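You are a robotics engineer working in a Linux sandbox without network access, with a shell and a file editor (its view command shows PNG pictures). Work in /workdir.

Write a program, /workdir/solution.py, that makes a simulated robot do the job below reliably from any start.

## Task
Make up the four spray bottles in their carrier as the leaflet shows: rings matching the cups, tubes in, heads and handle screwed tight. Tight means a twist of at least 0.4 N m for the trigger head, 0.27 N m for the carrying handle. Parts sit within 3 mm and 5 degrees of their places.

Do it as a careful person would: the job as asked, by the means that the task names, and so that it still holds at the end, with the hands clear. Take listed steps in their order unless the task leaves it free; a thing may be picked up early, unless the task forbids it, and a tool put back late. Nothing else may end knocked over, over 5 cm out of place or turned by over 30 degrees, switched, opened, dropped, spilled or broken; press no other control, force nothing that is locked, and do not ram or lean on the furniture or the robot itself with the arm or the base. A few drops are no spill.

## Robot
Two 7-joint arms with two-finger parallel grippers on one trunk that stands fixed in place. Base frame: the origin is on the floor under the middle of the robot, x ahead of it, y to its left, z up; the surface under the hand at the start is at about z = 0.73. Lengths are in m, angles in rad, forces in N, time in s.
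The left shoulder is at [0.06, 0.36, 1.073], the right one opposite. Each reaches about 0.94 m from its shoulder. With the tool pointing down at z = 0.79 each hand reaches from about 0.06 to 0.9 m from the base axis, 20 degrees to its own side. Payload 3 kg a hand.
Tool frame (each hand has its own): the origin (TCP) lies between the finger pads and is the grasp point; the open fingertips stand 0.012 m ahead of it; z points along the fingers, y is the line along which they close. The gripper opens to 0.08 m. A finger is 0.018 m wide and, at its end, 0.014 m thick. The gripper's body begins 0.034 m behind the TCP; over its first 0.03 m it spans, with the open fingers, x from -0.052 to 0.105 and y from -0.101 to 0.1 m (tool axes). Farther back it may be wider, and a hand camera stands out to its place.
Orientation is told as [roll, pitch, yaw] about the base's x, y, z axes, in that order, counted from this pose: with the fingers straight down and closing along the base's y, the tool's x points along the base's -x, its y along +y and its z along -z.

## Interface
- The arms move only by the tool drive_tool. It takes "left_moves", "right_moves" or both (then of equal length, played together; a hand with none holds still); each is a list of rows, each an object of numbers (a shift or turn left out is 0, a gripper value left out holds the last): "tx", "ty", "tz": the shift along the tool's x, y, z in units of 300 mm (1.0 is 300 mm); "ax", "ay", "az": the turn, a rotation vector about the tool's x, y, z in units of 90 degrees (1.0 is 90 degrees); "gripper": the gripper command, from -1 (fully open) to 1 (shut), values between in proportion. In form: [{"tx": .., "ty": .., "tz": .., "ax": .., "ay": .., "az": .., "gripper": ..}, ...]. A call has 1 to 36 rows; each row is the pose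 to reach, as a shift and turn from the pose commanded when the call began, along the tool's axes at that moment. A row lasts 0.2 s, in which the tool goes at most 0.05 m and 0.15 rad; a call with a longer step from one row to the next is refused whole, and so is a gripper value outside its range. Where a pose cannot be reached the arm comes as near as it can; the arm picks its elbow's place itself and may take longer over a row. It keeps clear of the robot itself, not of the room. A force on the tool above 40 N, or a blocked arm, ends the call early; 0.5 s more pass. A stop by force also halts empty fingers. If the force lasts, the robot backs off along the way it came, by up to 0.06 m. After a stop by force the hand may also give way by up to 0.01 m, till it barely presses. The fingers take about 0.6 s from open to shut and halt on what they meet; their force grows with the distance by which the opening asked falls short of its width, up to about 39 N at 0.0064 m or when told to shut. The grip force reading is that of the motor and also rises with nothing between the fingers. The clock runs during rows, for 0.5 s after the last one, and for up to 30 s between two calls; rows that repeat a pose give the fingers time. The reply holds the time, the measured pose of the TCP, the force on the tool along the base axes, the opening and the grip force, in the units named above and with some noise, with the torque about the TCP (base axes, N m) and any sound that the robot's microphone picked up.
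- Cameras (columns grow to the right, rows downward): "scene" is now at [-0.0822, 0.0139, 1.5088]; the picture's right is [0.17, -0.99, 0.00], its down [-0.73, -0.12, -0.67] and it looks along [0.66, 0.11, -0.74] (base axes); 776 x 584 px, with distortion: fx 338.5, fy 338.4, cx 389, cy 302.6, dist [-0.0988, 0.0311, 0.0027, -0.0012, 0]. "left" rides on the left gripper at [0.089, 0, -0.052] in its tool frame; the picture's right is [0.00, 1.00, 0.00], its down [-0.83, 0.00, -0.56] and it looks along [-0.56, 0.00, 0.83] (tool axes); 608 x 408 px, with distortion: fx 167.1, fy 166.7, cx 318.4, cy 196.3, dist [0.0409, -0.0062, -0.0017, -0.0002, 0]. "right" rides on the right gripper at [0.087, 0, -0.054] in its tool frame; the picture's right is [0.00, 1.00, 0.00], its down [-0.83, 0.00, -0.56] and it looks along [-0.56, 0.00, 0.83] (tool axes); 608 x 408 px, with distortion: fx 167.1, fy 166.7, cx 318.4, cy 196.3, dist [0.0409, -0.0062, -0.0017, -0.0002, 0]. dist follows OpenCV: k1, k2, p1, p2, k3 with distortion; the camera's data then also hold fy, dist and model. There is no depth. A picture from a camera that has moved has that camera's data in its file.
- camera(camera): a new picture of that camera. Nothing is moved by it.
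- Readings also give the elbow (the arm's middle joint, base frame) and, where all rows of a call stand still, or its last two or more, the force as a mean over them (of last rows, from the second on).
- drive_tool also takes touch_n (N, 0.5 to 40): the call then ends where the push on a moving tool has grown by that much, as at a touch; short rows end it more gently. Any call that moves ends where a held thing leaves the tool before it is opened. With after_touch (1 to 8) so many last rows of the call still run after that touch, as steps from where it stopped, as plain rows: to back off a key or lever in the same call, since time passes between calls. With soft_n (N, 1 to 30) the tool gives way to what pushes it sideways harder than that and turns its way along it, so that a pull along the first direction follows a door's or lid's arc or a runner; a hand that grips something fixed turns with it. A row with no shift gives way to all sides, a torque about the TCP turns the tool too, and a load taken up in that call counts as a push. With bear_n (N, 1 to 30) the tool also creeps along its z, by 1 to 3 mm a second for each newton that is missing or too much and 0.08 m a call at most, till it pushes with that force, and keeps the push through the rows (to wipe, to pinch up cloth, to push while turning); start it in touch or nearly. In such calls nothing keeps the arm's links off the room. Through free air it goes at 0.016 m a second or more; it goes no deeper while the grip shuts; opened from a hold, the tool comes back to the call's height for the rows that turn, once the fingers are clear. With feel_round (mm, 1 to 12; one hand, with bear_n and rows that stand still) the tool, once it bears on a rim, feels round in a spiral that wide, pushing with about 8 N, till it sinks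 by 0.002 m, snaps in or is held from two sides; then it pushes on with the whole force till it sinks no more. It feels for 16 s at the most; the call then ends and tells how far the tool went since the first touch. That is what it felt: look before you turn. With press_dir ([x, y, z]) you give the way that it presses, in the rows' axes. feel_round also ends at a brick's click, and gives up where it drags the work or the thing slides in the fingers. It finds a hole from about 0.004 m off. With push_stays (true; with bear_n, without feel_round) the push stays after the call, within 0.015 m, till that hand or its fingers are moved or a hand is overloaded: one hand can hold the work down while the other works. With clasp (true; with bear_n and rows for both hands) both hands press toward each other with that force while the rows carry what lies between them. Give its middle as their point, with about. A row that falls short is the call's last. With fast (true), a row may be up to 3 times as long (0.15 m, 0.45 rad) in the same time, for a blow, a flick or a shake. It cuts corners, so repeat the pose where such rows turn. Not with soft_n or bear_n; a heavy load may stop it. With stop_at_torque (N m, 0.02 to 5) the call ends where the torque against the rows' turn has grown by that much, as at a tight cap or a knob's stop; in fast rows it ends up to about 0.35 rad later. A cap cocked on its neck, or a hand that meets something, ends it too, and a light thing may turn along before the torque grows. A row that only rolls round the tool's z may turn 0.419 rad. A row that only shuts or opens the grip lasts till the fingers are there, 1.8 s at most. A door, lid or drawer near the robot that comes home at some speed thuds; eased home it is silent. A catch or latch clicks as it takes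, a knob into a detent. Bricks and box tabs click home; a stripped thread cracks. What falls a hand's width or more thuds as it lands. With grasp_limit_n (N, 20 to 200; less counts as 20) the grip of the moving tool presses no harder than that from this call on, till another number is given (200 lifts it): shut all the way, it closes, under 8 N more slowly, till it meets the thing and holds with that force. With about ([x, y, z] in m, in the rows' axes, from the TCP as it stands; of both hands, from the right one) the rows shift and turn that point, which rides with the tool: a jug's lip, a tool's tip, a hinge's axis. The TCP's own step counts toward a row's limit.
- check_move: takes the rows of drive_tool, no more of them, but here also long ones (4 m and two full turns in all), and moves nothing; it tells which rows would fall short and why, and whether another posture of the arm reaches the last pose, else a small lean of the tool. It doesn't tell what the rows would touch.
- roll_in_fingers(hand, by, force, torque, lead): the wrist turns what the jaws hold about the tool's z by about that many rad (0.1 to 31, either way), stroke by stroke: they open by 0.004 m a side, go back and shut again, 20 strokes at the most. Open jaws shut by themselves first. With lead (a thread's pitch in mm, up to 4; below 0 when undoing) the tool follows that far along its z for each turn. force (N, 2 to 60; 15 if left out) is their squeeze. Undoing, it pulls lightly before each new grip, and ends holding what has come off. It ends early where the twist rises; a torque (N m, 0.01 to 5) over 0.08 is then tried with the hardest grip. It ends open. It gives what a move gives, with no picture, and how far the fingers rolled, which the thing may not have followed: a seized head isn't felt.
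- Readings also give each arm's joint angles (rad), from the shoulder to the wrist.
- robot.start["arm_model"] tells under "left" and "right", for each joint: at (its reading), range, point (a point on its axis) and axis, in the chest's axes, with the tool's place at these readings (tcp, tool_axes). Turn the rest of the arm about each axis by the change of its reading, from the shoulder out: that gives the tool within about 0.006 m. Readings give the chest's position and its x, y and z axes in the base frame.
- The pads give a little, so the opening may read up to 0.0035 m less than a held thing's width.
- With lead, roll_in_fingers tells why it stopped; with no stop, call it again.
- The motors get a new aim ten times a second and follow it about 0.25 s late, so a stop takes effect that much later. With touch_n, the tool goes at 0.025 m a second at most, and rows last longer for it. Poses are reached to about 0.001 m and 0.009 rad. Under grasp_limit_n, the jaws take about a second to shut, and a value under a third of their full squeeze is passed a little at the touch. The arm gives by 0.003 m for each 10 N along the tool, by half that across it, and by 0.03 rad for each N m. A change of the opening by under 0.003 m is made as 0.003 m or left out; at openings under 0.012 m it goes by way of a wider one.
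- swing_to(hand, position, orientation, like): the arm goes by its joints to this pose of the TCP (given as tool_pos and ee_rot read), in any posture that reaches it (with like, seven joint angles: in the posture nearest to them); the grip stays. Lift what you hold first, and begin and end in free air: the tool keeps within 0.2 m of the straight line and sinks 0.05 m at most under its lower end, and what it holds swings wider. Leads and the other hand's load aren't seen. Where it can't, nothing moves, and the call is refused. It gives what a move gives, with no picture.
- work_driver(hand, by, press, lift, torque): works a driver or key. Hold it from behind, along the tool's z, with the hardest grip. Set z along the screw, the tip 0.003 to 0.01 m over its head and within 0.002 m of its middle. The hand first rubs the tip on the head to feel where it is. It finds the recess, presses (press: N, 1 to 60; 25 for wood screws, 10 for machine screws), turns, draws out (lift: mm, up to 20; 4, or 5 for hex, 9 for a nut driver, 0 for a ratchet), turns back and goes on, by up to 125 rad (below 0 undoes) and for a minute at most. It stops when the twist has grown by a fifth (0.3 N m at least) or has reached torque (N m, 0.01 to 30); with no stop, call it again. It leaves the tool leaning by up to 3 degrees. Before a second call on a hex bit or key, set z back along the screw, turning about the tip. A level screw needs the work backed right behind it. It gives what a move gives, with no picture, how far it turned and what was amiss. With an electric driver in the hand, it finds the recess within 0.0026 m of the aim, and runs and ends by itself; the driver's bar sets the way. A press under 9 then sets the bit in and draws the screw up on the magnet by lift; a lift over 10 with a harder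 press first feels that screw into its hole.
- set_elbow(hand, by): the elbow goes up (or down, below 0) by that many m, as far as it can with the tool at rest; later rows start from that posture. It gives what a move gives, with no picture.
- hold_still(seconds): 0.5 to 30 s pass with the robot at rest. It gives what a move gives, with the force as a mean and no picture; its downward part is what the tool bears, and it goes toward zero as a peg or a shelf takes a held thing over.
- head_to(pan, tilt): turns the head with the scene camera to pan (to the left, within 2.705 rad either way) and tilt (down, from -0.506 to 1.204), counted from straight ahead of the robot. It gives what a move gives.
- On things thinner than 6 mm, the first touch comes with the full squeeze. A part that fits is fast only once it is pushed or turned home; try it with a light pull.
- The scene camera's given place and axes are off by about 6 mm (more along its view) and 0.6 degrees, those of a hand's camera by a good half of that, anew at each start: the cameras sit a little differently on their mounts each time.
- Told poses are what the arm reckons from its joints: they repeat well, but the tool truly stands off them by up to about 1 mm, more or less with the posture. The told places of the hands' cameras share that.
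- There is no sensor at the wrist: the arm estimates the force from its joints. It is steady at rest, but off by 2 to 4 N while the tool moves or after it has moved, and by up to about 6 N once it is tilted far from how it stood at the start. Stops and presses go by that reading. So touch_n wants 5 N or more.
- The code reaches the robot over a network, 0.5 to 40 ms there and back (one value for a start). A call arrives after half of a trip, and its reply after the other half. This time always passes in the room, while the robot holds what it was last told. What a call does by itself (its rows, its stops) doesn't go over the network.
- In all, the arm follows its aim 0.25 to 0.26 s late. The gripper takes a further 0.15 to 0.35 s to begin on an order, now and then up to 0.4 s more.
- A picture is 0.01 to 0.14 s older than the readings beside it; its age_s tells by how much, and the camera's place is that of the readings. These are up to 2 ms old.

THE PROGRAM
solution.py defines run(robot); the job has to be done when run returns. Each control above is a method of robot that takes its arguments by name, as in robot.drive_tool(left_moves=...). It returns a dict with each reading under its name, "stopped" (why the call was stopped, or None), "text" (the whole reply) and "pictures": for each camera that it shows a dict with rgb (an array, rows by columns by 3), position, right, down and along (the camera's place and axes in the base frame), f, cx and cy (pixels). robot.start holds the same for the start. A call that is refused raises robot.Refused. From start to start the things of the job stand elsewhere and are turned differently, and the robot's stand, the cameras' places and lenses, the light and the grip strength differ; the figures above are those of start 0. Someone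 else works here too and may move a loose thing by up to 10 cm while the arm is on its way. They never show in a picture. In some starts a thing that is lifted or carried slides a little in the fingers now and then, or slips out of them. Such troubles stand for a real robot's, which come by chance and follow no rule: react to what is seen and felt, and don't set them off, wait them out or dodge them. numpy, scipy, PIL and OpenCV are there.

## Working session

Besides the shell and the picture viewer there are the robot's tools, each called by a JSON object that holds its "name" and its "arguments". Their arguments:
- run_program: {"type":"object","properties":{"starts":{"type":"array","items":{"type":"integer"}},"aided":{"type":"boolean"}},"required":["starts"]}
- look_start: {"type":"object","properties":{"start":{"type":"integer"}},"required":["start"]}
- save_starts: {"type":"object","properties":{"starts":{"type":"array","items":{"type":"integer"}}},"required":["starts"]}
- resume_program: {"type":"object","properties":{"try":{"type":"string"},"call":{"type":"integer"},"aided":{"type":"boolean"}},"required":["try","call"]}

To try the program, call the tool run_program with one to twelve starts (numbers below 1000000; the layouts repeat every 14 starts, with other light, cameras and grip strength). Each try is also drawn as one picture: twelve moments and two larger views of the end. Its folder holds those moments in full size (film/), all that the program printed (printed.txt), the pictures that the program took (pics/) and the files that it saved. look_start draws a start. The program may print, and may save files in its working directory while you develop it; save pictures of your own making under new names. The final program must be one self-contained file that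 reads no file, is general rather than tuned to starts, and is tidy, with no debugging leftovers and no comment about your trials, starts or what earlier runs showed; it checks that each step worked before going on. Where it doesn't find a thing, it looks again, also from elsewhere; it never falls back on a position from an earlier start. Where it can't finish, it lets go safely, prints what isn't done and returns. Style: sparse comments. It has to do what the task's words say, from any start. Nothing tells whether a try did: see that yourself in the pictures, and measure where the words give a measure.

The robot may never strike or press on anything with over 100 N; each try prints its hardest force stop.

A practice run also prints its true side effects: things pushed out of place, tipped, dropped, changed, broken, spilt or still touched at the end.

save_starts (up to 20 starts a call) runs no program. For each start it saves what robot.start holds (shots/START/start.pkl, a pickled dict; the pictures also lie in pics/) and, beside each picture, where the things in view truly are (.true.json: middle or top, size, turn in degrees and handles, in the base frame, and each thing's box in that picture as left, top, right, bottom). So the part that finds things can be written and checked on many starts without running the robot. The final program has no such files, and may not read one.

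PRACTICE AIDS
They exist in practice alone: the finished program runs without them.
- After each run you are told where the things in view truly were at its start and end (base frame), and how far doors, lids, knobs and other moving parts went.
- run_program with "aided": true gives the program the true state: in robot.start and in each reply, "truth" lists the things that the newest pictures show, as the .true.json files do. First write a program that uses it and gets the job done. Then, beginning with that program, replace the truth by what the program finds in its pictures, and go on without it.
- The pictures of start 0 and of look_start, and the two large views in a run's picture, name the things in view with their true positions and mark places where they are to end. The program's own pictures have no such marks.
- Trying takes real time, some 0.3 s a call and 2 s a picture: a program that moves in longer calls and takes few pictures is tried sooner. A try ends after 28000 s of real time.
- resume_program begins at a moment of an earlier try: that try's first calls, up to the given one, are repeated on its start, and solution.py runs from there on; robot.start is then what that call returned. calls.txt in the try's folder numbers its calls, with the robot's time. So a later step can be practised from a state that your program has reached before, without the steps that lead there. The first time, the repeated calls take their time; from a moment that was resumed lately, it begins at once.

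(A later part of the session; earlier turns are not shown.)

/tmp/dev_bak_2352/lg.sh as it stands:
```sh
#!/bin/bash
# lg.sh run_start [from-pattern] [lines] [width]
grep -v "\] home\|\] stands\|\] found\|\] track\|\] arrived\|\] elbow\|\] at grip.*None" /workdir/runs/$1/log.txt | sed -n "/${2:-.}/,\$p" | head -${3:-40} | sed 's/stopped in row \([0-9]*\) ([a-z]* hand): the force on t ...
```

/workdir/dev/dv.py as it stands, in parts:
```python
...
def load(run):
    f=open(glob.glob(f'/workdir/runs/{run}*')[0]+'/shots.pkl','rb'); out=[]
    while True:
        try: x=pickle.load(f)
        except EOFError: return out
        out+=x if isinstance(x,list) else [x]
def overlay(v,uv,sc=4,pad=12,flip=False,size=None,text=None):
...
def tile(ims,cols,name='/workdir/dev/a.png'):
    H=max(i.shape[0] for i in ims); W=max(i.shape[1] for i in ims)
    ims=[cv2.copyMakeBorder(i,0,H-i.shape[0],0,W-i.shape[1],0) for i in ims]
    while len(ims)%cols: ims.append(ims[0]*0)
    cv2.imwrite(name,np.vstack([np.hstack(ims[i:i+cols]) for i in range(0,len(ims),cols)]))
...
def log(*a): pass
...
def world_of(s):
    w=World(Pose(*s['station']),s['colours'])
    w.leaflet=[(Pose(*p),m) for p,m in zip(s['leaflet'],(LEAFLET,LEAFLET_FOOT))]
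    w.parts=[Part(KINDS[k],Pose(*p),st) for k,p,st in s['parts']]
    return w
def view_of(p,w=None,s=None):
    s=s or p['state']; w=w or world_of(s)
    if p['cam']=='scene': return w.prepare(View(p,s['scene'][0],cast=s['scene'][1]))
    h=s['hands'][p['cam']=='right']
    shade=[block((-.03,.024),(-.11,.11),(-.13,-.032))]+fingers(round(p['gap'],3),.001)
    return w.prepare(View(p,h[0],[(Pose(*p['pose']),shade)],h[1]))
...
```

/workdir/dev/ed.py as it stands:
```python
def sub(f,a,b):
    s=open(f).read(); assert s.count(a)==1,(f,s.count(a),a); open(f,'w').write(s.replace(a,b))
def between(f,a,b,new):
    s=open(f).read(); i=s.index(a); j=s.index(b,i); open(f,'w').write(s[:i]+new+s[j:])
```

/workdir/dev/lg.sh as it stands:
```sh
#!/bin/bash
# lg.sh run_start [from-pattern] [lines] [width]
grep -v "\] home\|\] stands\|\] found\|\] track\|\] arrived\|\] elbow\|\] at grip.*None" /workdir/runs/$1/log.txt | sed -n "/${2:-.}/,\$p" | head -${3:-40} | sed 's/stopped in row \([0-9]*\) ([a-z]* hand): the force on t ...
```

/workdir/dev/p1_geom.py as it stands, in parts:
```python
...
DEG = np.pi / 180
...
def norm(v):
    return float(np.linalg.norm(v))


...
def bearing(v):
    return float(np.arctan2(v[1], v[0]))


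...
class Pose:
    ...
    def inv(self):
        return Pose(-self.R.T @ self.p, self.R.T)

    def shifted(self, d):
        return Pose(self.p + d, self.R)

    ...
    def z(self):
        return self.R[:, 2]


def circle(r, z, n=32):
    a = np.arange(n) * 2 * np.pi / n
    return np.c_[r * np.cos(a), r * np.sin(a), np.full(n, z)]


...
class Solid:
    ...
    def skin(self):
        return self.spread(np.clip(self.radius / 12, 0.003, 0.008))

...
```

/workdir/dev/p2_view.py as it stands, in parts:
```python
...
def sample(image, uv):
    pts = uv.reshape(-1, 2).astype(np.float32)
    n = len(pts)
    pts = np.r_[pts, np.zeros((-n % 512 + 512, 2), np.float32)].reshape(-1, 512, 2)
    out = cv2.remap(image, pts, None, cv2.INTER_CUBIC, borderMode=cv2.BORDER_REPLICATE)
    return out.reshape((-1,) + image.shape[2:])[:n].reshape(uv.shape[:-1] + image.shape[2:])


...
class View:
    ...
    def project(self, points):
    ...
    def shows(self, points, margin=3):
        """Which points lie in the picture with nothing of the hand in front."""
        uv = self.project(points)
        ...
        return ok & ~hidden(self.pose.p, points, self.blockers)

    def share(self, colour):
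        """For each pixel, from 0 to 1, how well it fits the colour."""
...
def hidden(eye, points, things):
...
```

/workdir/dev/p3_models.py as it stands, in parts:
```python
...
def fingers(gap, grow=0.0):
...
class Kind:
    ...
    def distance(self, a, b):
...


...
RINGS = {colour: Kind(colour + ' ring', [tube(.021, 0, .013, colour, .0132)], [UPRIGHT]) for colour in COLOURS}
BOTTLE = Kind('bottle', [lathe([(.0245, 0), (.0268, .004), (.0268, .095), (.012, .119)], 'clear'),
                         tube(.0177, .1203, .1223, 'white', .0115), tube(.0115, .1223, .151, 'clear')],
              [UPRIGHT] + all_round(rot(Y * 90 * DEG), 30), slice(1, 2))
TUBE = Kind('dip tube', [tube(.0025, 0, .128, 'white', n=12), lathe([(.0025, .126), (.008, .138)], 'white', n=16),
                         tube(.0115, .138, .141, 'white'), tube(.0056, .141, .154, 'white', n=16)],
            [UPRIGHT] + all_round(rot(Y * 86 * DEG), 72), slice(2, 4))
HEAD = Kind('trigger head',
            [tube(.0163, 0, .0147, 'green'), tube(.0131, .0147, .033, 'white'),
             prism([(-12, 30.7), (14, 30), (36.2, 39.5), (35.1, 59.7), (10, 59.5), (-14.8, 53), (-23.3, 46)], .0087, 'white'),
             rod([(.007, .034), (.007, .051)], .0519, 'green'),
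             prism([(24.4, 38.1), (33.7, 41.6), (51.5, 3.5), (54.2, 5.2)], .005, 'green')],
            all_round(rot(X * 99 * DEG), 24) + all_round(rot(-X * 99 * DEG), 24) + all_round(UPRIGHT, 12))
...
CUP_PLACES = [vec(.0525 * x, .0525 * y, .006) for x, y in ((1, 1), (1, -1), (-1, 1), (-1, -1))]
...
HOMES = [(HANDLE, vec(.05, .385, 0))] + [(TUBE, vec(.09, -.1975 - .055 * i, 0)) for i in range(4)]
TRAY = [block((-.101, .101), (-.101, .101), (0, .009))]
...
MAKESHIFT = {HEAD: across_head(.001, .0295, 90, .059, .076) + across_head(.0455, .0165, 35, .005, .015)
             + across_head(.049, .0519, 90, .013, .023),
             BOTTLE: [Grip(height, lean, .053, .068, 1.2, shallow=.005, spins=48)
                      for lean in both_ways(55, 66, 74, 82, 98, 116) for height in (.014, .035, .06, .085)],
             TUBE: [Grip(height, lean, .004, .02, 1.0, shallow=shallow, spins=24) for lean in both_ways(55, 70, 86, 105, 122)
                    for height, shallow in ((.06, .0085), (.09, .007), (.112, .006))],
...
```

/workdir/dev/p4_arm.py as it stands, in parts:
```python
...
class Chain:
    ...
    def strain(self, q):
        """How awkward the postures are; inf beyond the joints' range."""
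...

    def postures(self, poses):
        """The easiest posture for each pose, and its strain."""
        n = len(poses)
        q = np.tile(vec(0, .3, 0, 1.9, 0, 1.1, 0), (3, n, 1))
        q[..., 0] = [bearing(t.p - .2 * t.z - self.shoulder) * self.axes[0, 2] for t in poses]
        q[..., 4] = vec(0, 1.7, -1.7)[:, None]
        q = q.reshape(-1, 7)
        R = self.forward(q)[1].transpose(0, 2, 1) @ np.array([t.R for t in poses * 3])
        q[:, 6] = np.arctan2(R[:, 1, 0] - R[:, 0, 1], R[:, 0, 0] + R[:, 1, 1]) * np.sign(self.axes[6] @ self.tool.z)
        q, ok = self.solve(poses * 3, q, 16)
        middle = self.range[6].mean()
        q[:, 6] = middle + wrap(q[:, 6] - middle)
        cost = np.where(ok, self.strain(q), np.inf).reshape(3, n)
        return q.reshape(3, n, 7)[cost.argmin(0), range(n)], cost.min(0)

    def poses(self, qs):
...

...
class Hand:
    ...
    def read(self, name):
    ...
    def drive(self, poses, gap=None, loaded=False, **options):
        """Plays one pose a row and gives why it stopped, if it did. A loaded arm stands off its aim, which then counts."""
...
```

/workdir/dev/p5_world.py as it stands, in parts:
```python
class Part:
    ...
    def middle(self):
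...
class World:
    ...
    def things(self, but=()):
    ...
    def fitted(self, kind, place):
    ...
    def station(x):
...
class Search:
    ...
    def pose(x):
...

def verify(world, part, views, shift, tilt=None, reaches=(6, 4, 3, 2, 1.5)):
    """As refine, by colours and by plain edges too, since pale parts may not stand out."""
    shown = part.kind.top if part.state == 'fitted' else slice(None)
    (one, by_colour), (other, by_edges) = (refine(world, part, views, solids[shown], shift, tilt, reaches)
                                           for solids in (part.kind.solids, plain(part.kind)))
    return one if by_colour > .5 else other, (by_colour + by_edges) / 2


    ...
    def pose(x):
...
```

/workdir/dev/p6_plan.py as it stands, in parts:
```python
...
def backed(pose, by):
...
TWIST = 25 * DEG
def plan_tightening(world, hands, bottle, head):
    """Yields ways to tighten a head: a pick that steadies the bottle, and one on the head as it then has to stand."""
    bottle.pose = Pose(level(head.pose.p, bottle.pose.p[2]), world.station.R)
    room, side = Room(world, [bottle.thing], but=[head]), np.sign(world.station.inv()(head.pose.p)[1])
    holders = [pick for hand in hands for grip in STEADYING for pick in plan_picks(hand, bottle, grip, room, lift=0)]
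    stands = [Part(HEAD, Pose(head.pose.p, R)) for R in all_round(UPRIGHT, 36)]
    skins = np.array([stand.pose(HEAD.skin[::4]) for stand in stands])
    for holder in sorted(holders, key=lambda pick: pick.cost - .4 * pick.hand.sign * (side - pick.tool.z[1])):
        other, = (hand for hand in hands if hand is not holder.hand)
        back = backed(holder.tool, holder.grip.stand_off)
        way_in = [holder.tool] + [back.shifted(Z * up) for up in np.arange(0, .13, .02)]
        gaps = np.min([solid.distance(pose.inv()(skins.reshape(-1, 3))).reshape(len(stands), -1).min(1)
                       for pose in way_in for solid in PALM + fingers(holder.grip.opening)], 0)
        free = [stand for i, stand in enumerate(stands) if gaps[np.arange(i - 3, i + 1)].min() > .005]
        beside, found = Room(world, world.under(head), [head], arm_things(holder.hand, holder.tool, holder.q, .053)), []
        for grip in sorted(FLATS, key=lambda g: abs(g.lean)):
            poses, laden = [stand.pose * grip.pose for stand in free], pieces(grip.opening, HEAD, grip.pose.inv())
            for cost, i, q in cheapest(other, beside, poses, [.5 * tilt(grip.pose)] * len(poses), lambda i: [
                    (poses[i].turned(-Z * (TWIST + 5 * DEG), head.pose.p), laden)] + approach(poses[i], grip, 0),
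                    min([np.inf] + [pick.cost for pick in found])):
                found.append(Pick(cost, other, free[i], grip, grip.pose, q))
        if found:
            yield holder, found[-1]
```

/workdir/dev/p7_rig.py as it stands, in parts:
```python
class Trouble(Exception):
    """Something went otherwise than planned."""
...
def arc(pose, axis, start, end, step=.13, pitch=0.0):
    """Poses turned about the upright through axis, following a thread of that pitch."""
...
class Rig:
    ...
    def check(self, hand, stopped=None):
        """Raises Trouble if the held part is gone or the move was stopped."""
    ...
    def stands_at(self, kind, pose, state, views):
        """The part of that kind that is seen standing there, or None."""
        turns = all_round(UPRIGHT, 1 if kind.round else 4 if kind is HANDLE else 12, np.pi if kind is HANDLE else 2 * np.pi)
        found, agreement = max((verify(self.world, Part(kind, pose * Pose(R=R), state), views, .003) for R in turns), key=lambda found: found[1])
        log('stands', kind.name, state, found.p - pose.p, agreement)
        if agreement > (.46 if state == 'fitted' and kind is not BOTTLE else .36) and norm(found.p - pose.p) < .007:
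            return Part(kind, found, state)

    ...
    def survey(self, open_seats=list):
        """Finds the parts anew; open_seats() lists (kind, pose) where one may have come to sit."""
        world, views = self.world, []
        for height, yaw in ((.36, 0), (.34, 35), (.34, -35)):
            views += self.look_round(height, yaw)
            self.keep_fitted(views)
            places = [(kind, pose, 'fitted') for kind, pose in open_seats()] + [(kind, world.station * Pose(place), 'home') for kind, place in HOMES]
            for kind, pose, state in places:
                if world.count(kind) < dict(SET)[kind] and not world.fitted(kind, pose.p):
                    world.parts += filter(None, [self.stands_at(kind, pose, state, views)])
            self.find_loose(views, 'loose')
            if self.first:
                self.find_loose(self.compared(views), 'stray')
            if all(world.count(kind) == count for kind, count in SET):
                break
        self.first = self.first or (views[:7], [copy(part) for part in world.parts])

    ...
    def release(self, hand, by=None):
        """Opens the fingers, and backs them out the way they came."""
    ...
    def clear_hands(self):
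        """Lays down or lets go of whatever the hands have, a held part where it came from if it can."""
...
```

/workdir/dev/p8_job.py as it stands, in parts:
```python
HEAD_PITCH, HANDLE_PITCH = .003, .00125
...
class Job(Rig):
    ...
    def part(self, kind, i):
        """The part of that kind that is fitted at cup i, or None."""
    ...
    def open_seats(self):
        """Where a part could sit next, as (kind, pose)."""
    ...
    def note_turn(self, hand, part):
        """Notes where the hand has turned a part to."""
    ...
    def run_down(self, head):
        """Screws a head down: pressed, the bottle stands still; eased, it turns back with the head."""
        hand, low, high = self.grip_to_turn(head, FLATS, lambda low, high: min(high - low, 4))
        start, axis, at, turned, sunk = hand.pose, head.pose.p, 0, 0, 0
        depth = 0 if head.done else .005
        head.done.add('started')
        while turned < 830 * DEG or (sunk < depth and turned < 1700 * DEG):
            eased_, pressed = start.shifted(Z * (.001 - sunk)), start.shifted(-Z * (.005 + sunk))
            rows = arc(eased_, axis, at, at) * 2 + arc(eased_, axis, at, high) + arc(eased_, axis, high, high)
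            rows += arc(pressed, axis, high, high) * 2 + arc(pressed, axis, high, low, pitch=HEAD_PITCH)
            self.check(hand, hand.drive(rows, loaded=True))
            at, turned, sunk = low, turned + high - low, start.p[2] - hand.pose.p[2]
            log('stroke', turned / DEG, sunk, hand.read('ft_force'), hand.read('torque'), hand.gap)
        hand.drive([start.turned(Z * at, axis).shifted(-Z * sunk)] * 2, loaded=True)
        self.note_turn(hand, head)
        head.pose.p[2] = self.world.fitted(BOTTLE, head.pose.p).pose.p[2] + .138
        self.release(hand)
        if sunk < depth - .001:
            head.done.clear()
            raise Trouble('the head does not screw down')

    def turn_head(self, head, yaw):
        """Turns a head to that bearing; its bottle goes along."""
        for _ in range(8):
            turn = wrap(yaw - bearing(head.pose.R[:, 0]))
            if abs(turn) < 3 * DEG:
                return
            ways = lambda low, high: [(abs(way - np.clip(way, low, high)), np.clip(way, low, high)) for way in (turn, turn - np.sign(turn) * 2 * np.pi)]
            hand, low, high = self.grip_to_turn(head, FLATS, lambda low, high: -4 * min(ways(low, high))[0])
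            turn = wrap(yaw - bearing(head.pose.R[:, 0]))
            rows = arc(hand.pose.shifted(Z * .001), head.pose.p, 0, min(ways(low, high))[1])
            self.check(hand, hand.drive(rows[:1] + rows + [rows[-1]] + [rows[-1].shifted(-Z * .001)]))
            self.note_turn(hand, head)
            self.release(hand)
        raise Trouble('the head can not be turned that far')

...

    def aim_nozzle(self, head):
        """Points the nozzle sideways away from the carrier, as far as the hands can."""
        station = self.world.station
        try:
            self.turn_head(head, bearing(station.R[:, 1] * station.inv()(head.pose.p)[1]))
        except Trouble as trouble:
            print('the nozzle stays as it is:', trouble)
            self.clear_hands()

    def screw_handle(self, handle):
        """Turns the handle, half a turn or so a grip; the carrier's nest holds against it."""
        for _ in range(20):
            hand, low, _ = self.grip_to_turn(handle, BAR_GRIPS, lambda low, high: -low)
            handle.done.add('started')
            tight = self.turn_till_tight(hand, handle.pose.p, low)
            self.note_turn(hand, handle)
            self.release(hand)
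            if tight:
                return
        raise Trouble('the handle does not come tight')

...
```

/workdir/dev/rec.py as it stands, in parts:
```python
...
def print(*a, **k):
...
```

```bash
cd /workdir/dev; cat dv.py | head -70; grep -n "at grip trigger\|\] confirm trigger\|pick trigger\|\] room" ../runs/025_start30/log.txt | sed 's/  */ /g' | cut -c1-150 | awk -F'[:p]' '$1>400' | tail -n +1 | grep -A4 "pick trigger" | tail -32
```

```text
import os
os.environ['OMP_NUM_THREADS']='1'; os.environ['OPENBLAS_NUM_THREADS']='1'
import glob,pickle,json,time,sys
for f in sorted(glob.glob('/workdir/dev/p[0-9]*_*.py')): exec(compile(open(f).read(),f,'exec'))
np.set_printoptions(precision=4,suppress=True,linewidth=200)
CAR={0:(.65,.05),1:(.65,.05),2:(.6,.05),6:(.6,.05),3:(.75,-.05),4:(.65,0),5:(.7,0),7:(.55,.05),8:(.5,0),9:(.6,-.1),12:(.6,-.1),10:(.65,-.05),11:(.65,-.05),13:(.75,0)}
def load(run):
    f=open(glob.glob(f'/workdir/runs/{run}*')[0]+'/shots.pkl','rb'); out=[]
    while True:
        try: x=pickle.load(f)
        except EOFError: return out
        out+=x if isinstance(x,list) else [x]
def overlay(v,uv,sc=4,pad=12,flip=False,size=None,text=None):
    if not isinstance(uv,list): uv=[uv]
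    a=np.vstack(uv)
    b=[max(0,int(a[:,0].min())-pad),max(0,int(a[:,1].min())-pad),min(int(v.size[0]),int(a[:,0].max())+pad),min(int(v.size[1]),int(a[:,1].max())+pad)] if len(a) else [0,0,608,408]
    if b[2]-b[0]<5 or b[3]-b[1]<5: b=[0,0,608,408]
    if size: sc=size/max(b[2]-b[0],b[3]-b[1])
    im=cv2.resize(np.clip(v.rgb[b[1]:b[3],b[0]:b[2],::-1]*1.25,0,255).astype(np.uint8),None,fx=sc,fy=sc,interpolation=cv2.INTER_CUBIC)
    cols=[(0,255,255),(255,0,255),(255,255,0),(0,0,255)]
    for i,u in enumerate(uv):
        for q in np.clip((u-b[:2]+0.5)*sc-0.5,-999,9999): cv2.circle(im,(int(round(q[0]*16)),int(round(q[1]*16))),14,cols[i%4],-1,cv2.LINE_AA,4)
    im=im[::-1,::-1].copy() if flip else im
    if text: cv2.putText(im,text,(3,14),0,0.45,(0,255,255),1,cv2.LINE_AA)
    return im
def tile(ims,cols,name='/workdir/dev/a.png'):
    H=max(i.shape[0] for i in ims); W=max(i.shape[1] for i in ims)
    ims=[cv2.copyMakeBorder(i,0,H-i.shape[0],0,W-i.shape[1],0) for i in ims]
    while len(ims)%cols: ims.append(ims[0]*0)
    cv2.imwrite(name,np.vstack([np.hstack(ims[i:i+cols]) for i in range(0,len(ims),cols)]))
def fit_shape(x,sigma,sights,reaches,verbose=True):
    """like fit, but solids may depend on x: residual by nearest outline point"""
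    x=np.array(x,float); sigma=np.array(sigma,float); mean=x.copy()
    for reach in reaches:
        marks=[]
        for view,pose,solids,others in sights(x):
            P,uv,n,col=contour(view,pose,solids,others); off,ok=find_edges(view,uv,n,col,reach)
            P=P[ok]
            # bind each point to the closest hull edge of its solid, or to a bore circle
            binds=[]
            best=np.full(len(P),1e9); B=np.zeros((len(P),4))
            for k,s in enumerate(solids):
                a=s.verts[s.edges[:,2]]; d=s.verts[s.edges[:,3]]-a
                t=np.clip(np.einsum('pej,ej->pe',P[:,None]-a,d)/np.sum(d*d,1),0,1); dist=np.linalg.norm(a+t[...,None]*d-P[:,None],axis=2); j=dist.argmin(1) if len(P) else np.zeros(0,int); r=np.arange(len(P)); m=dist[r,j]<best
                best[m]=dist[r,j][m]; B[m]=np.c_[np.full(len(P),k),s.edges[j,2],s.edges[j,3],t[r,j]][m]
                if s.bore:
                    for w in (1,2):
                        dd=np.hypot(np.hypot(P[:,0],P[:,1])-s.bore[0],P[:,2]-s.bore[w]); m=dd<best; best[m]=dd[m]; B[m]=np.c_[np.full(len(P),k),np.full(len(P),-w),np.zeros(len(P)),np.arctan2(P[:,1],P[:,0])][m]
            marks.append((B,n[ok],(uv+off[:,None]*n)[ok]))
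        def misses(y,split=False):
            out=[]
            for (view,pose,solids,_),(B,n,e) in zip(sights(y),marks):
                P=np.zeros((len(B),3))
                for k,s in enumerate(solids):
                    m=(B[:,0]==k)&(B[:,1]>=0); b=B[m]; P[m]=s.verts[b[:,1].astype(int)]*(1-b[:,3:])+s.verts[b[:,2].astype(int)]*b[:,3:]
                    for w in (1,2):
                        m=(B[:,0]==k)&(B[:,1]==-w)
                        if m.any(): P[m]=np.c_[s.bore[0]*np.cos(B[m,3]),s.bore[0]*np.sin(B[m,3]),np.full(m.sum(),s.bore[w])]
                out.append(np.sum((view.project(pose(P))-e)*n,1))
            return out if split else np.concatenate(out)
        r=misses(x); J=np.stack([(misses(x+1e-3*sigma*e)-r)/1e-3 for e in np.eye(len(x))],1); step=np.zeros(len(x))
        for scale in np.geomspace(reach,max(.4,reach/4),5):
            w=1/(1+((r+J@step)/scale)**2)/(4*max(.4,reach/4)**2); H=J.T@(J*w[:,None])+np.eye(len(x)); step=-np.linalg.solve(H,J.T@(w*r)+(x-mean)/sigma)
        x=x+step*sigma; r=misses(x)
        if verbose: print(reach,len(r),'med',round(np.median(abs(r)),3),'in',round(np.mean(abs(r)<.8),2))
    sights(x)
    return x,sigma*np.sqrt(np.diag(np.linalg.inv(H))),misses(x,True),marks
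def log(*a): pass
KINDS={k.name:k for k,_ in SET}
def world_of(s):
409:[536 p77 t944] pick trigger head left [0.4388 0.3756 0.7547] -85 0.0306 0.6908 1.0
414:[541 p78 t956] confirm trigger head [0.4403 0.3763 0.7548] [0.0015 0.0007 0.0001] [-0.1698 -0.2878 -0.0254] 0.9224
415:[541 p78 t956] room 0.0043 [ 0.127 0.15 -0.199 2.646 0.021 0.59 -0.096] [-0.0856 0.3189 -0.0001 2.6547 -0.052 0.4119 -0.036 ]
416:[543 p78 t960] at grip trigger head [ 0.0001 -0.0006 -0.0001] None
428:[564 p81 t991] confirm trigger head [0.5236 0.1019 0.9208] [-0. 0.0021 -0.0001] [-0.4951 0.2283 -0.3673] 0.7617
--
632:[783 p119 t1440] pick trigger head left [0.4388 0.3756 0.7547] 85 0.0306 0.7643 0.4
637:[789 p120 t1456] confirm trigger head [0.4395 0.3764 0.7548] [0.0007 0.0009 0. ] [ 0.0397 -0.9904 0.0892] 0.6412
638:[789 p120 t1456] room 0.0048 [-0.035 0.152 -0.042 2.642 -0.024 0.595 -3.197] [-0.0855 0.3188 -0.0001 2.6549 -0.0519 0.4118 -3.1775]
639:[792 p120 t1460] at grip trigger head [-0.0001 0.0005 -0.0001] None
668:[878 p124 t1571] confirm trigger head [ 0.5472 -0.0043 0.9198] [ 0.0001 0.0009 -0.0009] [ 0.2901 -0.1997 -0.5053] 0.75
```

```bash
cd /workdir/dev; sed -n '70,$p' dv.py; cat > z9.py <<'E'
from dv import *
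S=load('025_start30'); ims=[]
for k in (85,93,101,109):
    p=S[k]; w=world_of(p['state']); v=view_of(p)
    head=[q for q in w.parts if q.kind is HEAD and q.state=='loose'][0]
    uv=[v.project(head.pose(HEAD.skin[::9])), v.project(w.station(TRAY[0].skin[TRAY[0].skin[:,2]>.008][::2]))]
    c=v.project(head.middle[None])[0]; 
    uv=[u[np.linalg.norm(u-c,axis=1)<110] for u in uv]
    ims.append(overlay(v,[u[::4] for u in uv],size=500,flip=True))
tile(ims,2)
E
python3 z9.py
```

```text
def world_of(s):
    w=World(Pose(*s['station']),s['colours'])
    w.leaflet=[(Pose(*p),m) for p,m in zip(s['leaflet'],(LEAFLET,LEAFLET_FOOT))]
    w.parts=[Part(KINDS[k],Pose(*p),st) for k,p,st in s['parts']]
    return w
def view_of(p,w=None,s=None):
    s=s or p['state']; w=w or world_of(s)
    if p['cam']=='scene': return w.prepare(View(p,s['scene'][0],cast=s['scene'][1]))
    h=s['hands'][p['cam']=='right']
    shade=[block((-.03,.024),(-.11,.11),(-.13,-.032))]+fingers(round(p['gap'],3),.001)
    return w.prepare(View(p,h[0],[(Pose(*p['pose']),shade)],h[1]))
def held(p):
    h=p['state']['hands'][p['cam']=='right']; return KINDS[h[2]],Pose(*h[3])
```

View /workdir/dev/a.png

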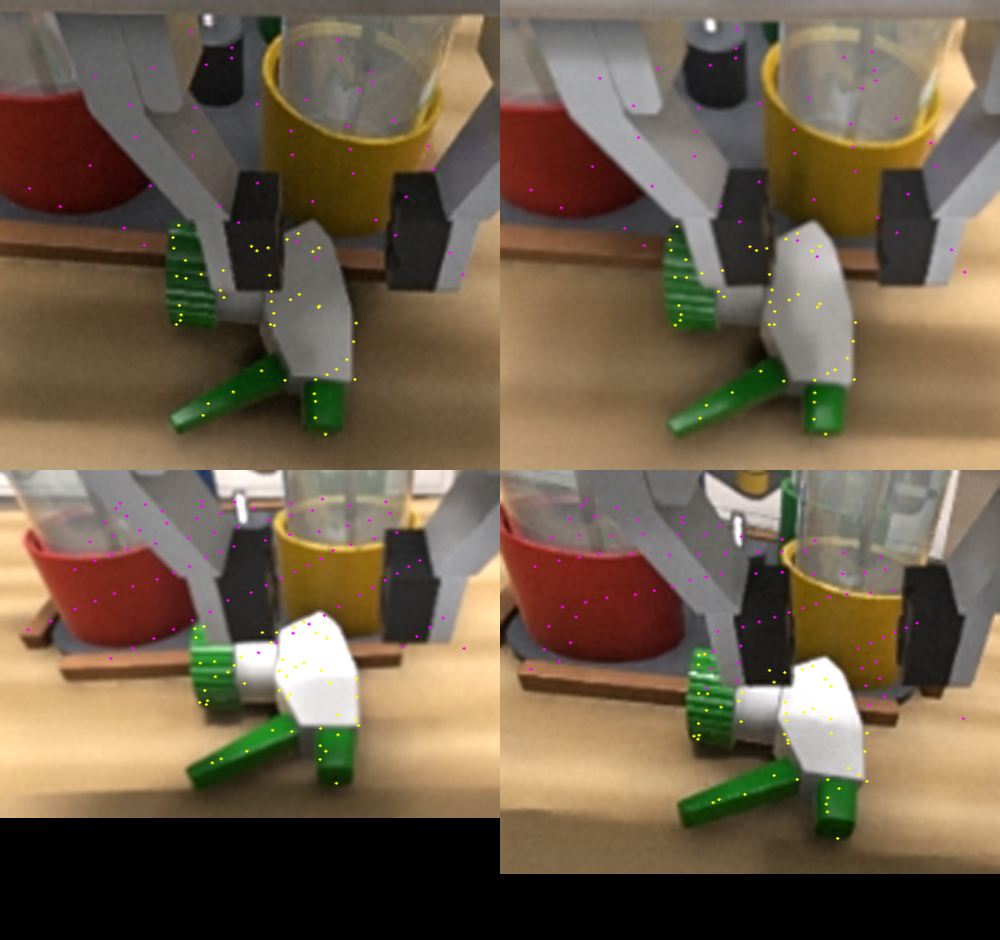

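```bash
cd /workdir/dev; ./lg.sh 025_start35 "=== step.*aim_nozzle trigger head 2" 200 150 | grep -v "\] route" | grep -v "\] gap\|\] room\|marks\|hold" | head -60
```

```text
p80 t1165] === step 24 aim_nozzle trigger head 2 cpu 64 wall 2630
p80 t1165] turn grip left 0 -320.0 .0
p81 t1175] confirm trigger head [.4899 .0915 .916 ] [-.0004 -.0026 -.0004] [-.0457 -.2016 2.543 ] .7283
p81 t1175] !! the nozzle stays as it is: the trigger head lies otherwise than it seemed
p81 t1175] === step 25 fit trigger head 3 cpu 64 wall 2641
p81 t1175] pick trigger head right [ .3315 -.0025 .7546] -85 .0306 1.3396 1.0
p82 t1187] confirm trigger head [ .3299 -.0025 .7536] [-.0016 . -.0009] [ .2251 -.68 1.5822] .8384
p83 t1210] insert .0067 [ .0004 -.0001 .0067] [ .5 -4.9 3. ] touch 11
p84 t1220] insert .0071 [.0002 .0007 .0071] [ 1.3 -4.6 3.5] touch 11
p84 t1226] insert .0068 [.0001 .0001 .0068] [ 2. -4.7 2.6] touch 11
p84 t1231] insert .0093 [-. .0008 .0093] [ .9 -4.7 2.6] touch 10
p84 t1237] insert .0069 [ .0005 -.0006 .0069] [ 1.5 -2.5 3. ] touch 10
p84 t1243] insert .007 [.0002 .0005 .007 ] [ 1.1 -4.4 3.1] touch 10
p84 t1250] insert .001 [ .0003 -.0006 .001 ] [ 1.3 -3.4 2.8] touch 14
p85 t1254] confirm trigger head [ .5019 -.003 .9206] [-.0012 -.0031 .0001] [ .3329 -.3071 .1472] .7061
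p85 t1254] === step 26 run_down trigger head 3 cpu 68 wall 2766
p85 t1254] turn grip left 0 -230.0 90.0
p86 t1263] confirm trigger head [ .5041 -.0022 .9209] [.0021 .0006 .0003] [.0922 .038 1.1989] .6572
p86 t1281] stroke 320.0 .0025 [-3.5 3.5 11.5] [.36 .4 .22] .0175
p86 t1301] stroke 640.0 .0055 [-3.2 2.8 11.6] [.32 .52 .19] .0175
p86 t1320] stroke 960.0 .0062 [-3.1 1.5 13.8] [.28 .11 .29] .0175
p86 t1324] === step 27 tighten trigger head 3 cpu 69 wall 2994
p86 t1324] tighten right -68 -95.1103 90.0 0
p86 t1324] turn grip left 0 -10.0 130.0
p87 t1336] confirm trigger head [.4848 .0143 .9149] [ .0026 -.001 .0004] [-.0957 .0983 .1463] .7297
p87 t1346] turn grip left 0 .0 140.0
p88 t1348] confirm trigger head [.4872 .0162 .9158] [-.0001 .001 . ] [ .048 .0483 -.1907] .6655
p88 t1357] turn grip left 0 .0 150.0
p89 t1359] confirm trigger head [.4873 .0162 .9161] [ .0001 -.0001 . ] [.2267 .1204 .162 ] .7061
p89 t1368] turn grip left 0 .0 140.0
p90 t1370] confirm trigger head [.4871 .016 .916 ] [-. -.0003 -.0001] [ .112 -.0466 -.228 ] .6966
p90 t1379] turn grip left 0 .0 140.0
p91 t1380] confirm trigger head [.4871 .016 .9156] [ .0001 . -.0001] [ .0868 .0285 -.0842] .7177
p91 t1390] turn grip left 0 .0 140.0
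p92 t1391] confirm trigger head [.4871 .0159 .9158] [-. -.0002 .0001] [ .0814 .0494 -.2011] .7387
p92 t1401] turn grip left 0 .0 150.0
p93 t1402] confirm trigger head [.4871 .0156 .9156] [-.0001 -.0003 -.0001] [.1518 .2083 .1942] .6918
p93 t1411] turn grip left 0 .0 150.0
p94 t1413] confirm trigger head [.4873 .0158 .9155] [.0002 .0001 .0002] [.1036 .1141 .3025] .6712
p94 t1422] !! tighten: trigger head at the yellow cup: the head can not be turned that far
p101 t1442] === step 28 tighten trigger head 3 cpu 104 wall 3216
p101 t1442] tighten right -68 -95.1103 90.0 0
p101 t1442] turn grip left 0 .0 150.0
p102 t1473] confirm trigger head [.4869 .016 .9162] [ .0014 -.0002 -.0003] [ .145 .1912 -.0759] .7039
p102 t1482] turn grip left 0 .0 150.0
p103 t1484] confirm trigger head [.487 .0159 .9158] [ .0003 -.0002 .0001] [ .0211 .0537 -.0825] .7585
p103 t1494] turn grip left 0 .0 150.0
p104 t1495] confirm trigger head [.4874 .016 .9158] [ .0004 . -.0001] [ .0849 .1357 -.1138] .6971
p104 t1504] turn grip left 0 .0 150.0
p105 t1506] confirm trigger head [.4875 .0161 .9157] [.0002 .0001 . ] [ .0854 .0855 -.1031] .7103
p105 t1515] turn grip left 0 .0 150.0
p106 t1517] confirm trigger head [.4874 .0163 .9159] [-. .0001 -.0004] [ .1202 .0567 -.1805] .7245
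p106 t1526] turn grip left 0 .0 150.0
p107 t1528] confirm trigger head [.4872 .0165 .9164] [-.0001 .0002 -.0002] [ .1603 .0903 -.1369] .6812
p107 t1537] turn grip left 0 .0 150.0
p108 t1539] confirm trigger head [.4858 .0164 .9163] [-.0013 -.0002 -.0002] [ .0669 .0748 -.2071] .6747
p108 t1548] turn grip left 0 .0 150.0
p109 t1550] confirm trigger head [.486 .0162 .9163] [ .0002 -.0003 -. ] [.1608 .0103 .2468] .7075
p109 t1559] !! tighten: trigger head at the yellow cup: the head can not be turned that far
p116 t1579] === step 29 tighten trigger head 3 cpu 141 wall 3449
```

```bash
cd /workdir/dev; grep "room" ../runs/025_start35/log.txt | grep "t1175" | cut -c1-150; ./lg.sh 025_start41 "SLIP" 200 150 | grep -v "\] route" | head -14; grep -A16 "t5[0-9][0-9]\] stands dip tube fitted\|SLIP" ../runs/025_start41/log.txt | grep "stands dip\|found" | cut -c1-120 | head -12; for r in 30 33 41; do grep -B3 "is not where\|has been moved" ../runs/025_start$r/log.txt | grep -v "route\|arrived" | cut -c1-170; done
```

```text
[678 p81 t1175] room -1.0 [ 0.297 -0.047  0.227  2.335  0.014  0.85   1.979] [ 0.5262  0.0617 -0.      2.3839  0.      0.6961  1.9938]
p55 t440] SLIP dip tube [ .8284 -.3009 .9493] .0 stopped in row 5 (right hand): the held thing left the tool; the commanded pose is now the measured o
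p55 t440] !! fit: dip tube at the yellow cup: the dip tube slipped out of the fingers
p62 t464] === step 12 fit dip tube 3 cpu 52 wall 799
p62 t464] pick dip tube right [ .8308 -.3046 .8183] 0 .01 .1842 1.0
p63 t483] confirm dip tube [ .8309 -.3031 .8181] [ .0002 .0015 -.0001] [ .1703 .2132 -1.1764] .5906
p63 t483] room .03
p63 t488] gap .0098 .01
p64 t493] hold dip tube [-.0017 .0009 .001 ] [-.2349 .0856 .0202] .9831
p64 t493] marks [-.0007 .0022 . ] .5968
p64 t506] insert -.0006 [ .0001 .0003 -.0006] [1.4 2.4 .5] touch 5
p65 t509] confirm dip tube [ .6865 -.045 .8354] [-.002 -.0014 -.0001] [ .0443 -.0752 -.0619] .6707
p65 t509] === step 13 fit trigger head 0 cpu 52 wall 870
p65 t509] pick trigger head left [.5389 .0279 .7547] -60 .0306 2.9711 1.0
p66 t520] confirm trigger head [.54 .0277 .7558] [ .0011 -.0002 .0011] [ .2308 .1284 -.4451] .8773
[141 p29 t215] confirm blue ring [0.4889 0.4876 0.749 ] [ 0.0009 -0.0044  0.0043] [ 0.1377 -0.0605  0.0857] 0.087
[141 p29 t215] !! fit: blue ring at the blue cup: the blue ring is not where it should be
[125 p27 t175] confirm blue ring [0.6498 0.1729 0.7484] [-0.0014 -0.0015 -0.    ] [-0.0101 -0.1215  0.1827] 0.0435
[125 p27 t175] !! fit: blue ring at the blue cup: the blue ring is not where it should be
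[96 p22 t146] marks [ 0.0012  0.0009 -0.    ] 0.6974
[99 p22 t154] insert -0.0012 [ 0.0007 -0.0004 -0.0012] [-0.5  2.  -0.4] stopped in row 21 (left hand): the force on the tool changed by as much as was asked; the commande
[102 p23 t157] confirm bottle [ 0.6886 -0.0456  0.822 ] [-0.0007 -0.0001 -0.0005] [ 0.118   0.0686 -0.667 ] 0.7253
[102 p23 t157] !! fit: bottle at the yellow cup: a green ring has been moved
```

```bash
cd /workdir/dev; cat > z9.py <<'E'
from dv import *
ims=[]
for run,ks in (('025_start37',range(52,59)),('025_start41',range(55,62))):
    S=load(run)
    for cup in (1,0):
      for k in ks:
        p=S[k]; w=world_of(p['state']); v=view_of(p)
        b=w.fitted(BOTTLE,w.station(CUP_PLACES[cup]))
        uv=v.project(b.pose(np.r_[circle(.025,.12),circle(.025,.17)]))
        c=uv.mean(0).astype(int); r=max(14,int(np.ptp(uv,axis=0).max()*.6))
        im=np.clip(v.rgb[max(0,c[1]-r):c[1]+r,max(0,c[0]-r):c[0]+r,::-1]*1.2,0,255).astype(np.uint8)
        ims.append(cv2.resize(im,(170,170),interpolation=cv2.INTER_CUBIC) if im.size else np.zeros((170,170,3),np.uint8))
tile(ims,7)
E
python3 z9.py
```

```text
(no output)
```

View /workdir/dev/a.png

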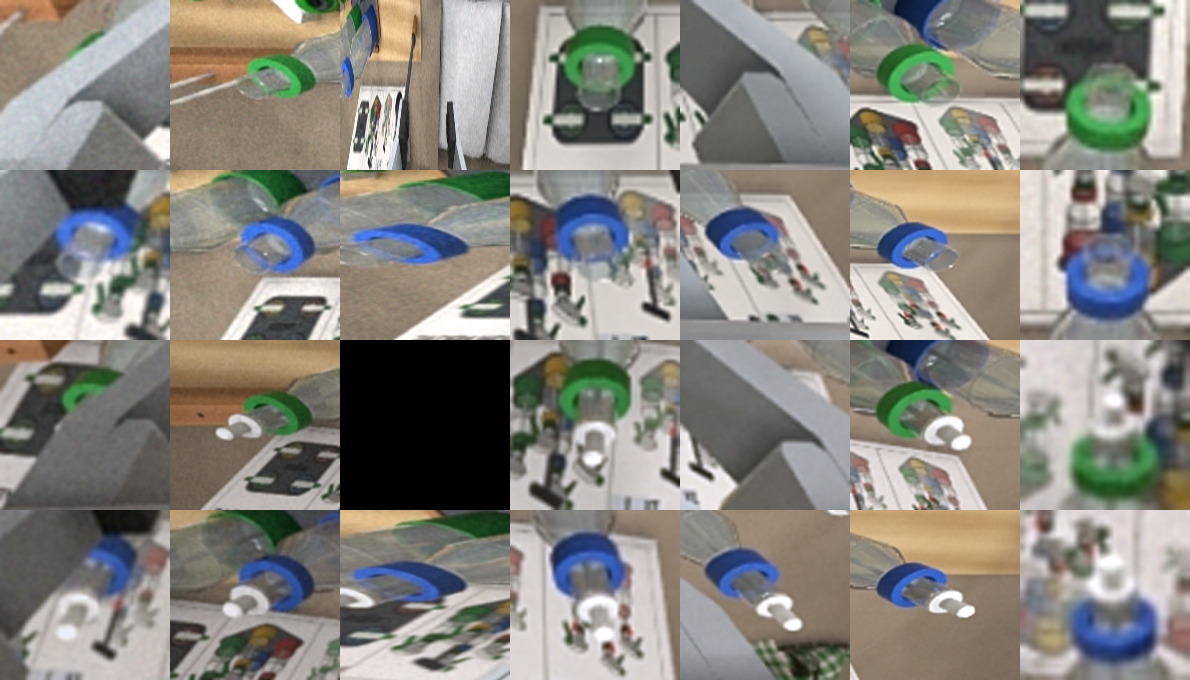

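```bash
cd /workdir/dev; cat > z9.py <<'E'
from dv import *
def white(world,part,views):
    points = part.pose(np.r_[circle(.002, .154, 6), circle(.0085, .141, 12)]); out=[]
    for view in views:
        seen=view.shows(points) & ~hidden(view.pose.p, points, world.things([part])+[(part.pose,TUBE.solids[3:])])
        if seen.sum()>9: out.append(sample(view.share('white'), view.project(points[seen])).mean())
    return np.array(out).clip(0,1)
for run in sys.argv[1:]:
    S=load(run); ks=[k for k,p in enumerate(S) if p['cam']=='scene' and k>14][:4]
    for k in ks:
        w=world_of(S[k]['state']); views=[view_of(p,w,S[k]['state']) for p in S[k-6:k+1] if 'state' in p]
        for c in range(4):
            at=w.station(CUP_PLACES[c]); b=w.fitted(BOTTLE,at)
            if not b or not w.fitted(RINGS[w.colours[c]],at) or w.fitted(HEAD,at): continue
            t=w.fitted(TUBE,at); part=t or Part(TUBE,b.pose.shifted(Z*.012),'fitted')
            part.pose,ag=verify(w,part,views,.003); x=white(w,part,views)
            print(run,k,c,bool(t),round(ag,2),'gm %.2f'%np.exp(np.log(x+.05).mean()),x.round(1))
E
python3 z9.py 025_start37 025_start41 025_start35 025_start30 024_start8 021_start9 021_start10 2>&1 | tail -40
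```

```text
025_start37 58 0 False 0.4 gm 0.41 [0.6 0.3 0.4 0.2]
025_start37 58 1 False 0.43 gm 0.41 [0.4 0.5 0.2]
025_start37 58 2 False 0.32 gm 0.18 [0.4 0.  0.  0.4]
025_start41 61 0 True 0.6 gm 1.05 [1. 1. 1. 1. 1.]
025_start41 61 1 True 0.61 gm 1.05 [1. 1. 1. 1.]
025_start41 61 2 True 0.69 gm 1.05 [1. 1. 1. 1.]
025_start41 61 3 False 0.28 gm 0.20 [0.  0.3 0.4 0.  0.5]
025_start35 38 0 False 0.38 gm 0.44 [0.2 0.9 0.2 0.3 0.7]
025_start30 92 3 True 0.8 gm 1.04 [1. 1. 1. 1. 1.]
025_start30 100 3 True 0.77 gm 1.03 [0.9 1.  1.  1.  1. ]
025_start30 108 3 True 0.81 gm 1.04 [1. 1. 1. 1. 1.]
024_start8 39 0 False 0.32 gm 0.59 [0.9 0.7 1.  0.3 0.4 0.3]
024_start8 39 1 False 0.4 gm 0.36 [0.3 0.8 0.3 0.1]
024_start8 68 0 True 0.57 gm 1.05 [1. 1. 1. 1. 1. 1.]
024_start8 68 1 True 0.68 gm 1.05 [1. 1. 1. 1.]
024_start8 68 2 True 0.75 gm 1.05 [1. 1. 1. 1.]
024_start8 68 3 True 0.65 gm 1.05 [1. 1. 1. 1. 1.]
024_start8 99 3 True 0.67 gm 1.05 [1. 1. 1. 1.]
021_start9 39 0 False 0.37 gm 0.13 [0.1]
021_start9 63 0 False 0.3 gm 0.41 [0.2 1.  0.8 0.3 0.1]
021_start9 63 1 False 0.31 gm 0.21 [0.1 0.  0.6 0.2]
021_start9 63 2 False 0.3 gm 0.17 [0.2 0.  0.1 0.3]
021_start9 63 3 False 0.27 gm 0.19 [0.  0.3 0.5 0.1 0.1]
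021_start9 87 0 True 0.63 gm 1.05 [1. 1. 1. 1.]
021_start9 87 1 True 0.28 gm 0.38 [0.3 0.9 0.1]
021_start9 87 2 False 0.29 gm 0.10 [0.  0.  0.  0.3]
021_start9 87 3 False 0.26 gm 0.15 [0.  0.3 0.2 0.2 0. ]
021_start10 65 0 True 0.73 gm 1.05 [1.]
021_start10 65 1 True 0.46 gm 1.05 [1. 1. 1. 1.]
021_start10 65 2 True 0.36 gm 0.48 [0.5 0.4]
021_start10 65 3 True 0.62 gm 1.05 [1. 1. 1. 1.]
021_start10 74 0 True 0.57 gm 1.05 [1. 1. 1. 1. 1.]
021_start10 74 1 True 0.54 gm 1.05 [1. 1. 1. 1.]
021_start10 74 2 True 0.28 gm 0.27 [0.3 0.2 0.1 0.5]
021_start10 74 3 True 0.7 gm 1.05 [1. 1. 1. 1. 1.]
021_start10 83 0 True 0.65 gm 1.05 [1. 1. 1.]
021_start10 83 1 True 0.6 gm 1.05 [1. 1. 1.]
021_start10 83 2 True 0.19 gm 0.12 [0.1 0.  0.  0.4]
021_start10 83 3 True 0.73 gm 1.05 [1. 1. 1. 1.]
```

```bash
cd /workdir/runs; for d in 02[1-5]*; do grep -h "\] gap \|SLIP\|\] route\|\] hold " $d/log.txt | awk -v d=$d '{t=substr($3,2)+0; if ($4=="gap") {g=t; r=""} else if ($4=="route") r=r" r+"(t-g); else if ($4=="hold") r=r" hold+"(t-g); else {s=$0; sub(/.*SLIP/,"",s); gsub(/ +/," ",s); print d, "+"(t-g), r, substr(s,1,75)}}'; done
```

```text
021_start10 +2   bottle [0.7871 0.3366 0.9021] 0.0 stopped in row 4 (left hand): the held t
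021_start9 +4   bottle [0.4779 0.0557 0.9305] 0.0 stopped in row 4 (right hand): the held 
021_start9 +3   green ring [ 0.4519 -0.0979 0.8998] 0.0011 stopped in row 7 (right hand): 
022_start8 +22  hold+4 hold+6 hold+17  handle [0.4906 0.0051 0.9859] 0.0156 None
024_start2 +1   bottle [0.6414 0.2091 0.91 ] 0.0 stopped in row 4 (left hand): the held th
024_start3 +15  hold+8  bottle [ 0.6882 -0.0958 0.9116] 0.0016 None
024_start5 +8   bottle [0.694 0.0368 0.9678] 0.0 stopped in row 27 (left hand): the held t
024_start8 +4   red ring [0.4452 0.167 0.8915] 0.0087 stopped in row 8 (left hand): the he
024_start9 +2   bottle [0.6845 0.1989 0.911 ] 0.013 None
025_start35 +4  r+2  green ring [0.4261 0.0675 0.9007] 0.0 stopped in row 9 (right hand): the h
025_start37 +1   bottle [0.5396 0.3126 0.9099] 0.0129 stopped in row 4 (left hand): the hel
025_start37 +3  r+1  bottle [0.6795 0.3609 0.9865] 0.0 stopped in row 6 (left hand): the held t
025_start37 +4  r+1  yellow ring [0.4459 0.0587 0.8701] 0.0133 stopped in row 13 (left hand): t
025_start41 +1   dip tube [ 0.8284 -0.3009 0.9493] 0.0 stopped in row 5 (right hand): the h
```

```bash
cd /workdir/dev; cat > e3.py <<'E'
from ed import *
sub('p4_arm.py',"cost = np.where(ok, self.strain(q), np.inf).reshape(3, n)","cost = np.where(ok & (abs(q[:, 6] - middle) < np.ptp(self.range[6]) / 2 - .17), self.strain(q), np.inf).reshape(3, n)")
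between('p8_job.py',"    def aim_nozzle","    def screw_handle",'''    def aim_nozzle(self, head):
        """Points the nozzle sideways away from the carrier, as far as the hands can."""
        station = self.world.station
        for _ in range(3):
            try:
                return self.turn_head(head, bearing(station.R[:, 1] * station.inv()(head.pose.p)[1]))
            except Trouble as trouble:
                print('aiming a nozzle:', trouble)
                self.clear_hands()

''')
sub('p6_plan.py',"(poses[i].turned(-Z * (TWIST + 5 * DEG), head.pose.p), laden)] + approach","(poses[i].turned(-Z * turn, head.pose.p), laden) for turn in (TWIST + 5 * DEG, 0)] + approach")
between('p8_job.py',"        start, axis, at, turned, sunk = hand.pose","    def turn_head",'''        start, axis, at, turned, sunk, sinking = hand.pose, head.pose.p, 0, 0, 0, True
        resumed = 'started' in head.done
        head.done.add('started')
        while turned < 830 * DEG or (sinking and sunk < .005 and turned < 1700 * DEG):
            eased_, pressed = start.shifted(Z * (.001 - sunk)), start.shifted(-Z * (.005 + sunk))
            rows = arc(eased_, axis, at, at) * 2 + arc(eased_, axis, at, high) + arc(eased_, axis, high, high)
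            rows += arc(pressed, axis, high, high) * 2 + arc(pressed, axis, high, low, pitch=HEAD_PITCH)
            self.check(hand, hand.drive(rows, loaded=True))
            gain = start.p[2] - hand.pose.p[2] - sunk
            at, turned, sunk, sinking = low, turned + high - low, sunk + max(0, gain), gain > HEAD_PITCH * (high - low) / (6 * np.pi)
            log('stroke', turned / DEG, sunk, hand.read('ft_force'), hand.read('torque'), hand.gap)
        hand.drive([start.turned(Z * at, axis).shifted(-Z * sunk)] * 2, loaded=True)
        self.note_turn(hand, head)
        head.pose.p[2] = self.world.fitted(BOTTLE, head.pose.p).pose.p[2] + .138
        self.release(hand)
        if sunk < .003 and not resumed:
            raise Trouble('the head does not screw down')

''')
sub('p5_world.py',"""    return one if by_colour > .5 else other, (by_colour + by_edges) / 2
""","""    pose, agreement = one if by_colour > .5 else other, (by_colour + by_edges) / 2
    if part.kind is TUBE and part.state == 'fitted':
        agreement *= whiteness(views, pose(np.r_[circle(.002, .154, 6), circle(.0085, .141, 12)]), world.things([part]) + [(pose, TUBE.solids[3:])])
    return pose, agreement
""")
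sub('p5_world.py',"def verify(",'''def whiteness(views, points, things):
    """From 0 to 1, how white the points are in all the views that show them."""
    shown = [(view, points[view.shows(points) & ~hidden(view.pose.p, points, things)]) for view in views]
    shares = [sample(view.share('white'), view.project(seen)).mean() for view, seen in shown if len(seen) > len(points) / 2]
    return np.exp(np.log(np.clip(shares or [1], .05, 1)).mean())


def verify(''')
sub('p7_rig.py',"agreement > (.46 if state == 'fitted' and kind is not BOTTLE else .36)","agreement > (.46 if state == 'fitted' and kind not in (BOTTLE, TUBE) else .36)")
sub('p7_rig.py',"places = [(kind, pose, 'fitted') for kind, pose in open_seats()] + [(kind, world.station * Pose(place), 'home') for kind, place in HOMES]","places = [(kind, world.station * Pose(place), 'home') for kind, place in HOMES] + [(kind, pose, 'fitted') for kind, pose in open_seats()]")
E
python3 e3.py; cat > z9.py <<'E'
from dv import *
for kind in (HEAD,):
  for g in MAKESHIFT[kind]:
    v=g.pose
    if abs(v.z[1])<.5 or v.z[1]<0: continue
    c=min(s.distance(backed(v,b).inv()(kind.skin)).min() for s in fingers(g.opening) for b in np.arange(0,.03,.003))
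    if g.cost<1: print(g.width,g.lean,v.p.round(4),v.z.round(2),round(c,4))
E
python3 z9.py | awk 'NR%2==1' | head -32
```

```text
0.059 -36 [-0.0019 -0.004   0.0295] [ 0.59  0.81 -0.  ] 0.0079
0.059 -36 [ 0.0039 -0.004   0.0295] [-0.59  0.81  0.  ] 0.0079
0.059 -18 [-0.0005 -0.0048  0.0295] [ 0.31  0.95 -0.  ] 0.0079
0.059 -18 [ 0.0025 -0.0048  0.0295] [-0.31  0.95  0.  ] 0.0079
0.059 0 [ 0.001  -0.005   0.0295] [0. 1. 0.] 0.0079
0.059 0 [ 0.001  -0.005   0.0295] [0. 1. 0.] 0.0079
0.059 18 [ 0.0025 -0.0048  0.0295] [-0.31  0.95  0.  ] 0.0079
0.059 18 [-0.0005 -0.0048  0.0295] [ 0.31  0.95 -0.  ] 0.0079
0.059 36 [ 0.0039 -0.004   0.0295] [-0.59  0.81  0.  ] 0.0079
0.059 36 [-0.0019 -0.004   0.0295] [ 0.59  0.81 -0.  ] 0.0079
0.005 -36 [ 0.0438 -0.004   0.0189] [ 0.34  0.81 -0.48] 0.0007
0.005 -36 [ 0.0472 -0.004   0.0141] [-0.34  0.81  0.48] 0.0034
0.005 -18 [ 0.0446 -0.0048  0.0178] [ 0.18  0.95 -0.25] 0.0033
0.005 -18 [ 0.0464 -0.0048  0.0152] [-0.18  0.95  0.25] 0.0034
0.005 0 [ 0.0455 -0.005   0.0165] [0. 1. 0.] 0.0036
0.005 0 [ 0.0455 -0.005   0.0165] [0. 1. 0.] 0.0036
0.005 18 [ 0.0464 -0.0048  0.0152] [-0.18  0.95  0.25] 0.0034
0.005 18 [ 0.0446 -0.0048  0.0178] [ 0.18  0.95 -0.25] 0.0033
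0.005 36 [ 0.0472 -0.004   0.0141] [-0.34  0.81  0.48] 0.0034
0.005 36 [ 0.0438 -0.004   0.0189] [ 0.34  0.81 -0.48] 0.0007
0.013 -36 [ 0.0461 -0.004   0.0519] [ 0.59  0.81 -0.  ] -0.003
0.013 -36 [ 0.0519 -0.004   0.0519] [-0.59  0.81  0.  ] -0.0019
0.013 -18 [ 0.0475 -0.0048  0.0519] [ 0.31  0.95 -0.  ] -0.002
0.013 -18 [ 0.0505 -0.0048  0.0519] [-0.31  0.95  0.  ] -0.0012
0.013 0 [ 0.049  -0.005   0.0519] [0. 1. 0.] -0.0012
0.013 0 [ 0.049  -0.005   0.0519] [0. 1. 0.] -0.0012
0.013 18 [ 0.0505 -0.0048  0.0519] [-0.31  0.95  0.  ] -0.0012
0.013 18 [ 0.0475 -0.0048  0.0519] [ 0.31  0.95 -0.  ] -0.002
0.013 36 [ 0.0519 -0.004   0.0519] [-0.59  0.81  0.  ] -0.0019
0.013 36 [ 0.0461 -0.004   0.0519] [ 0.59  0.81 -0.  ] -0.003
```

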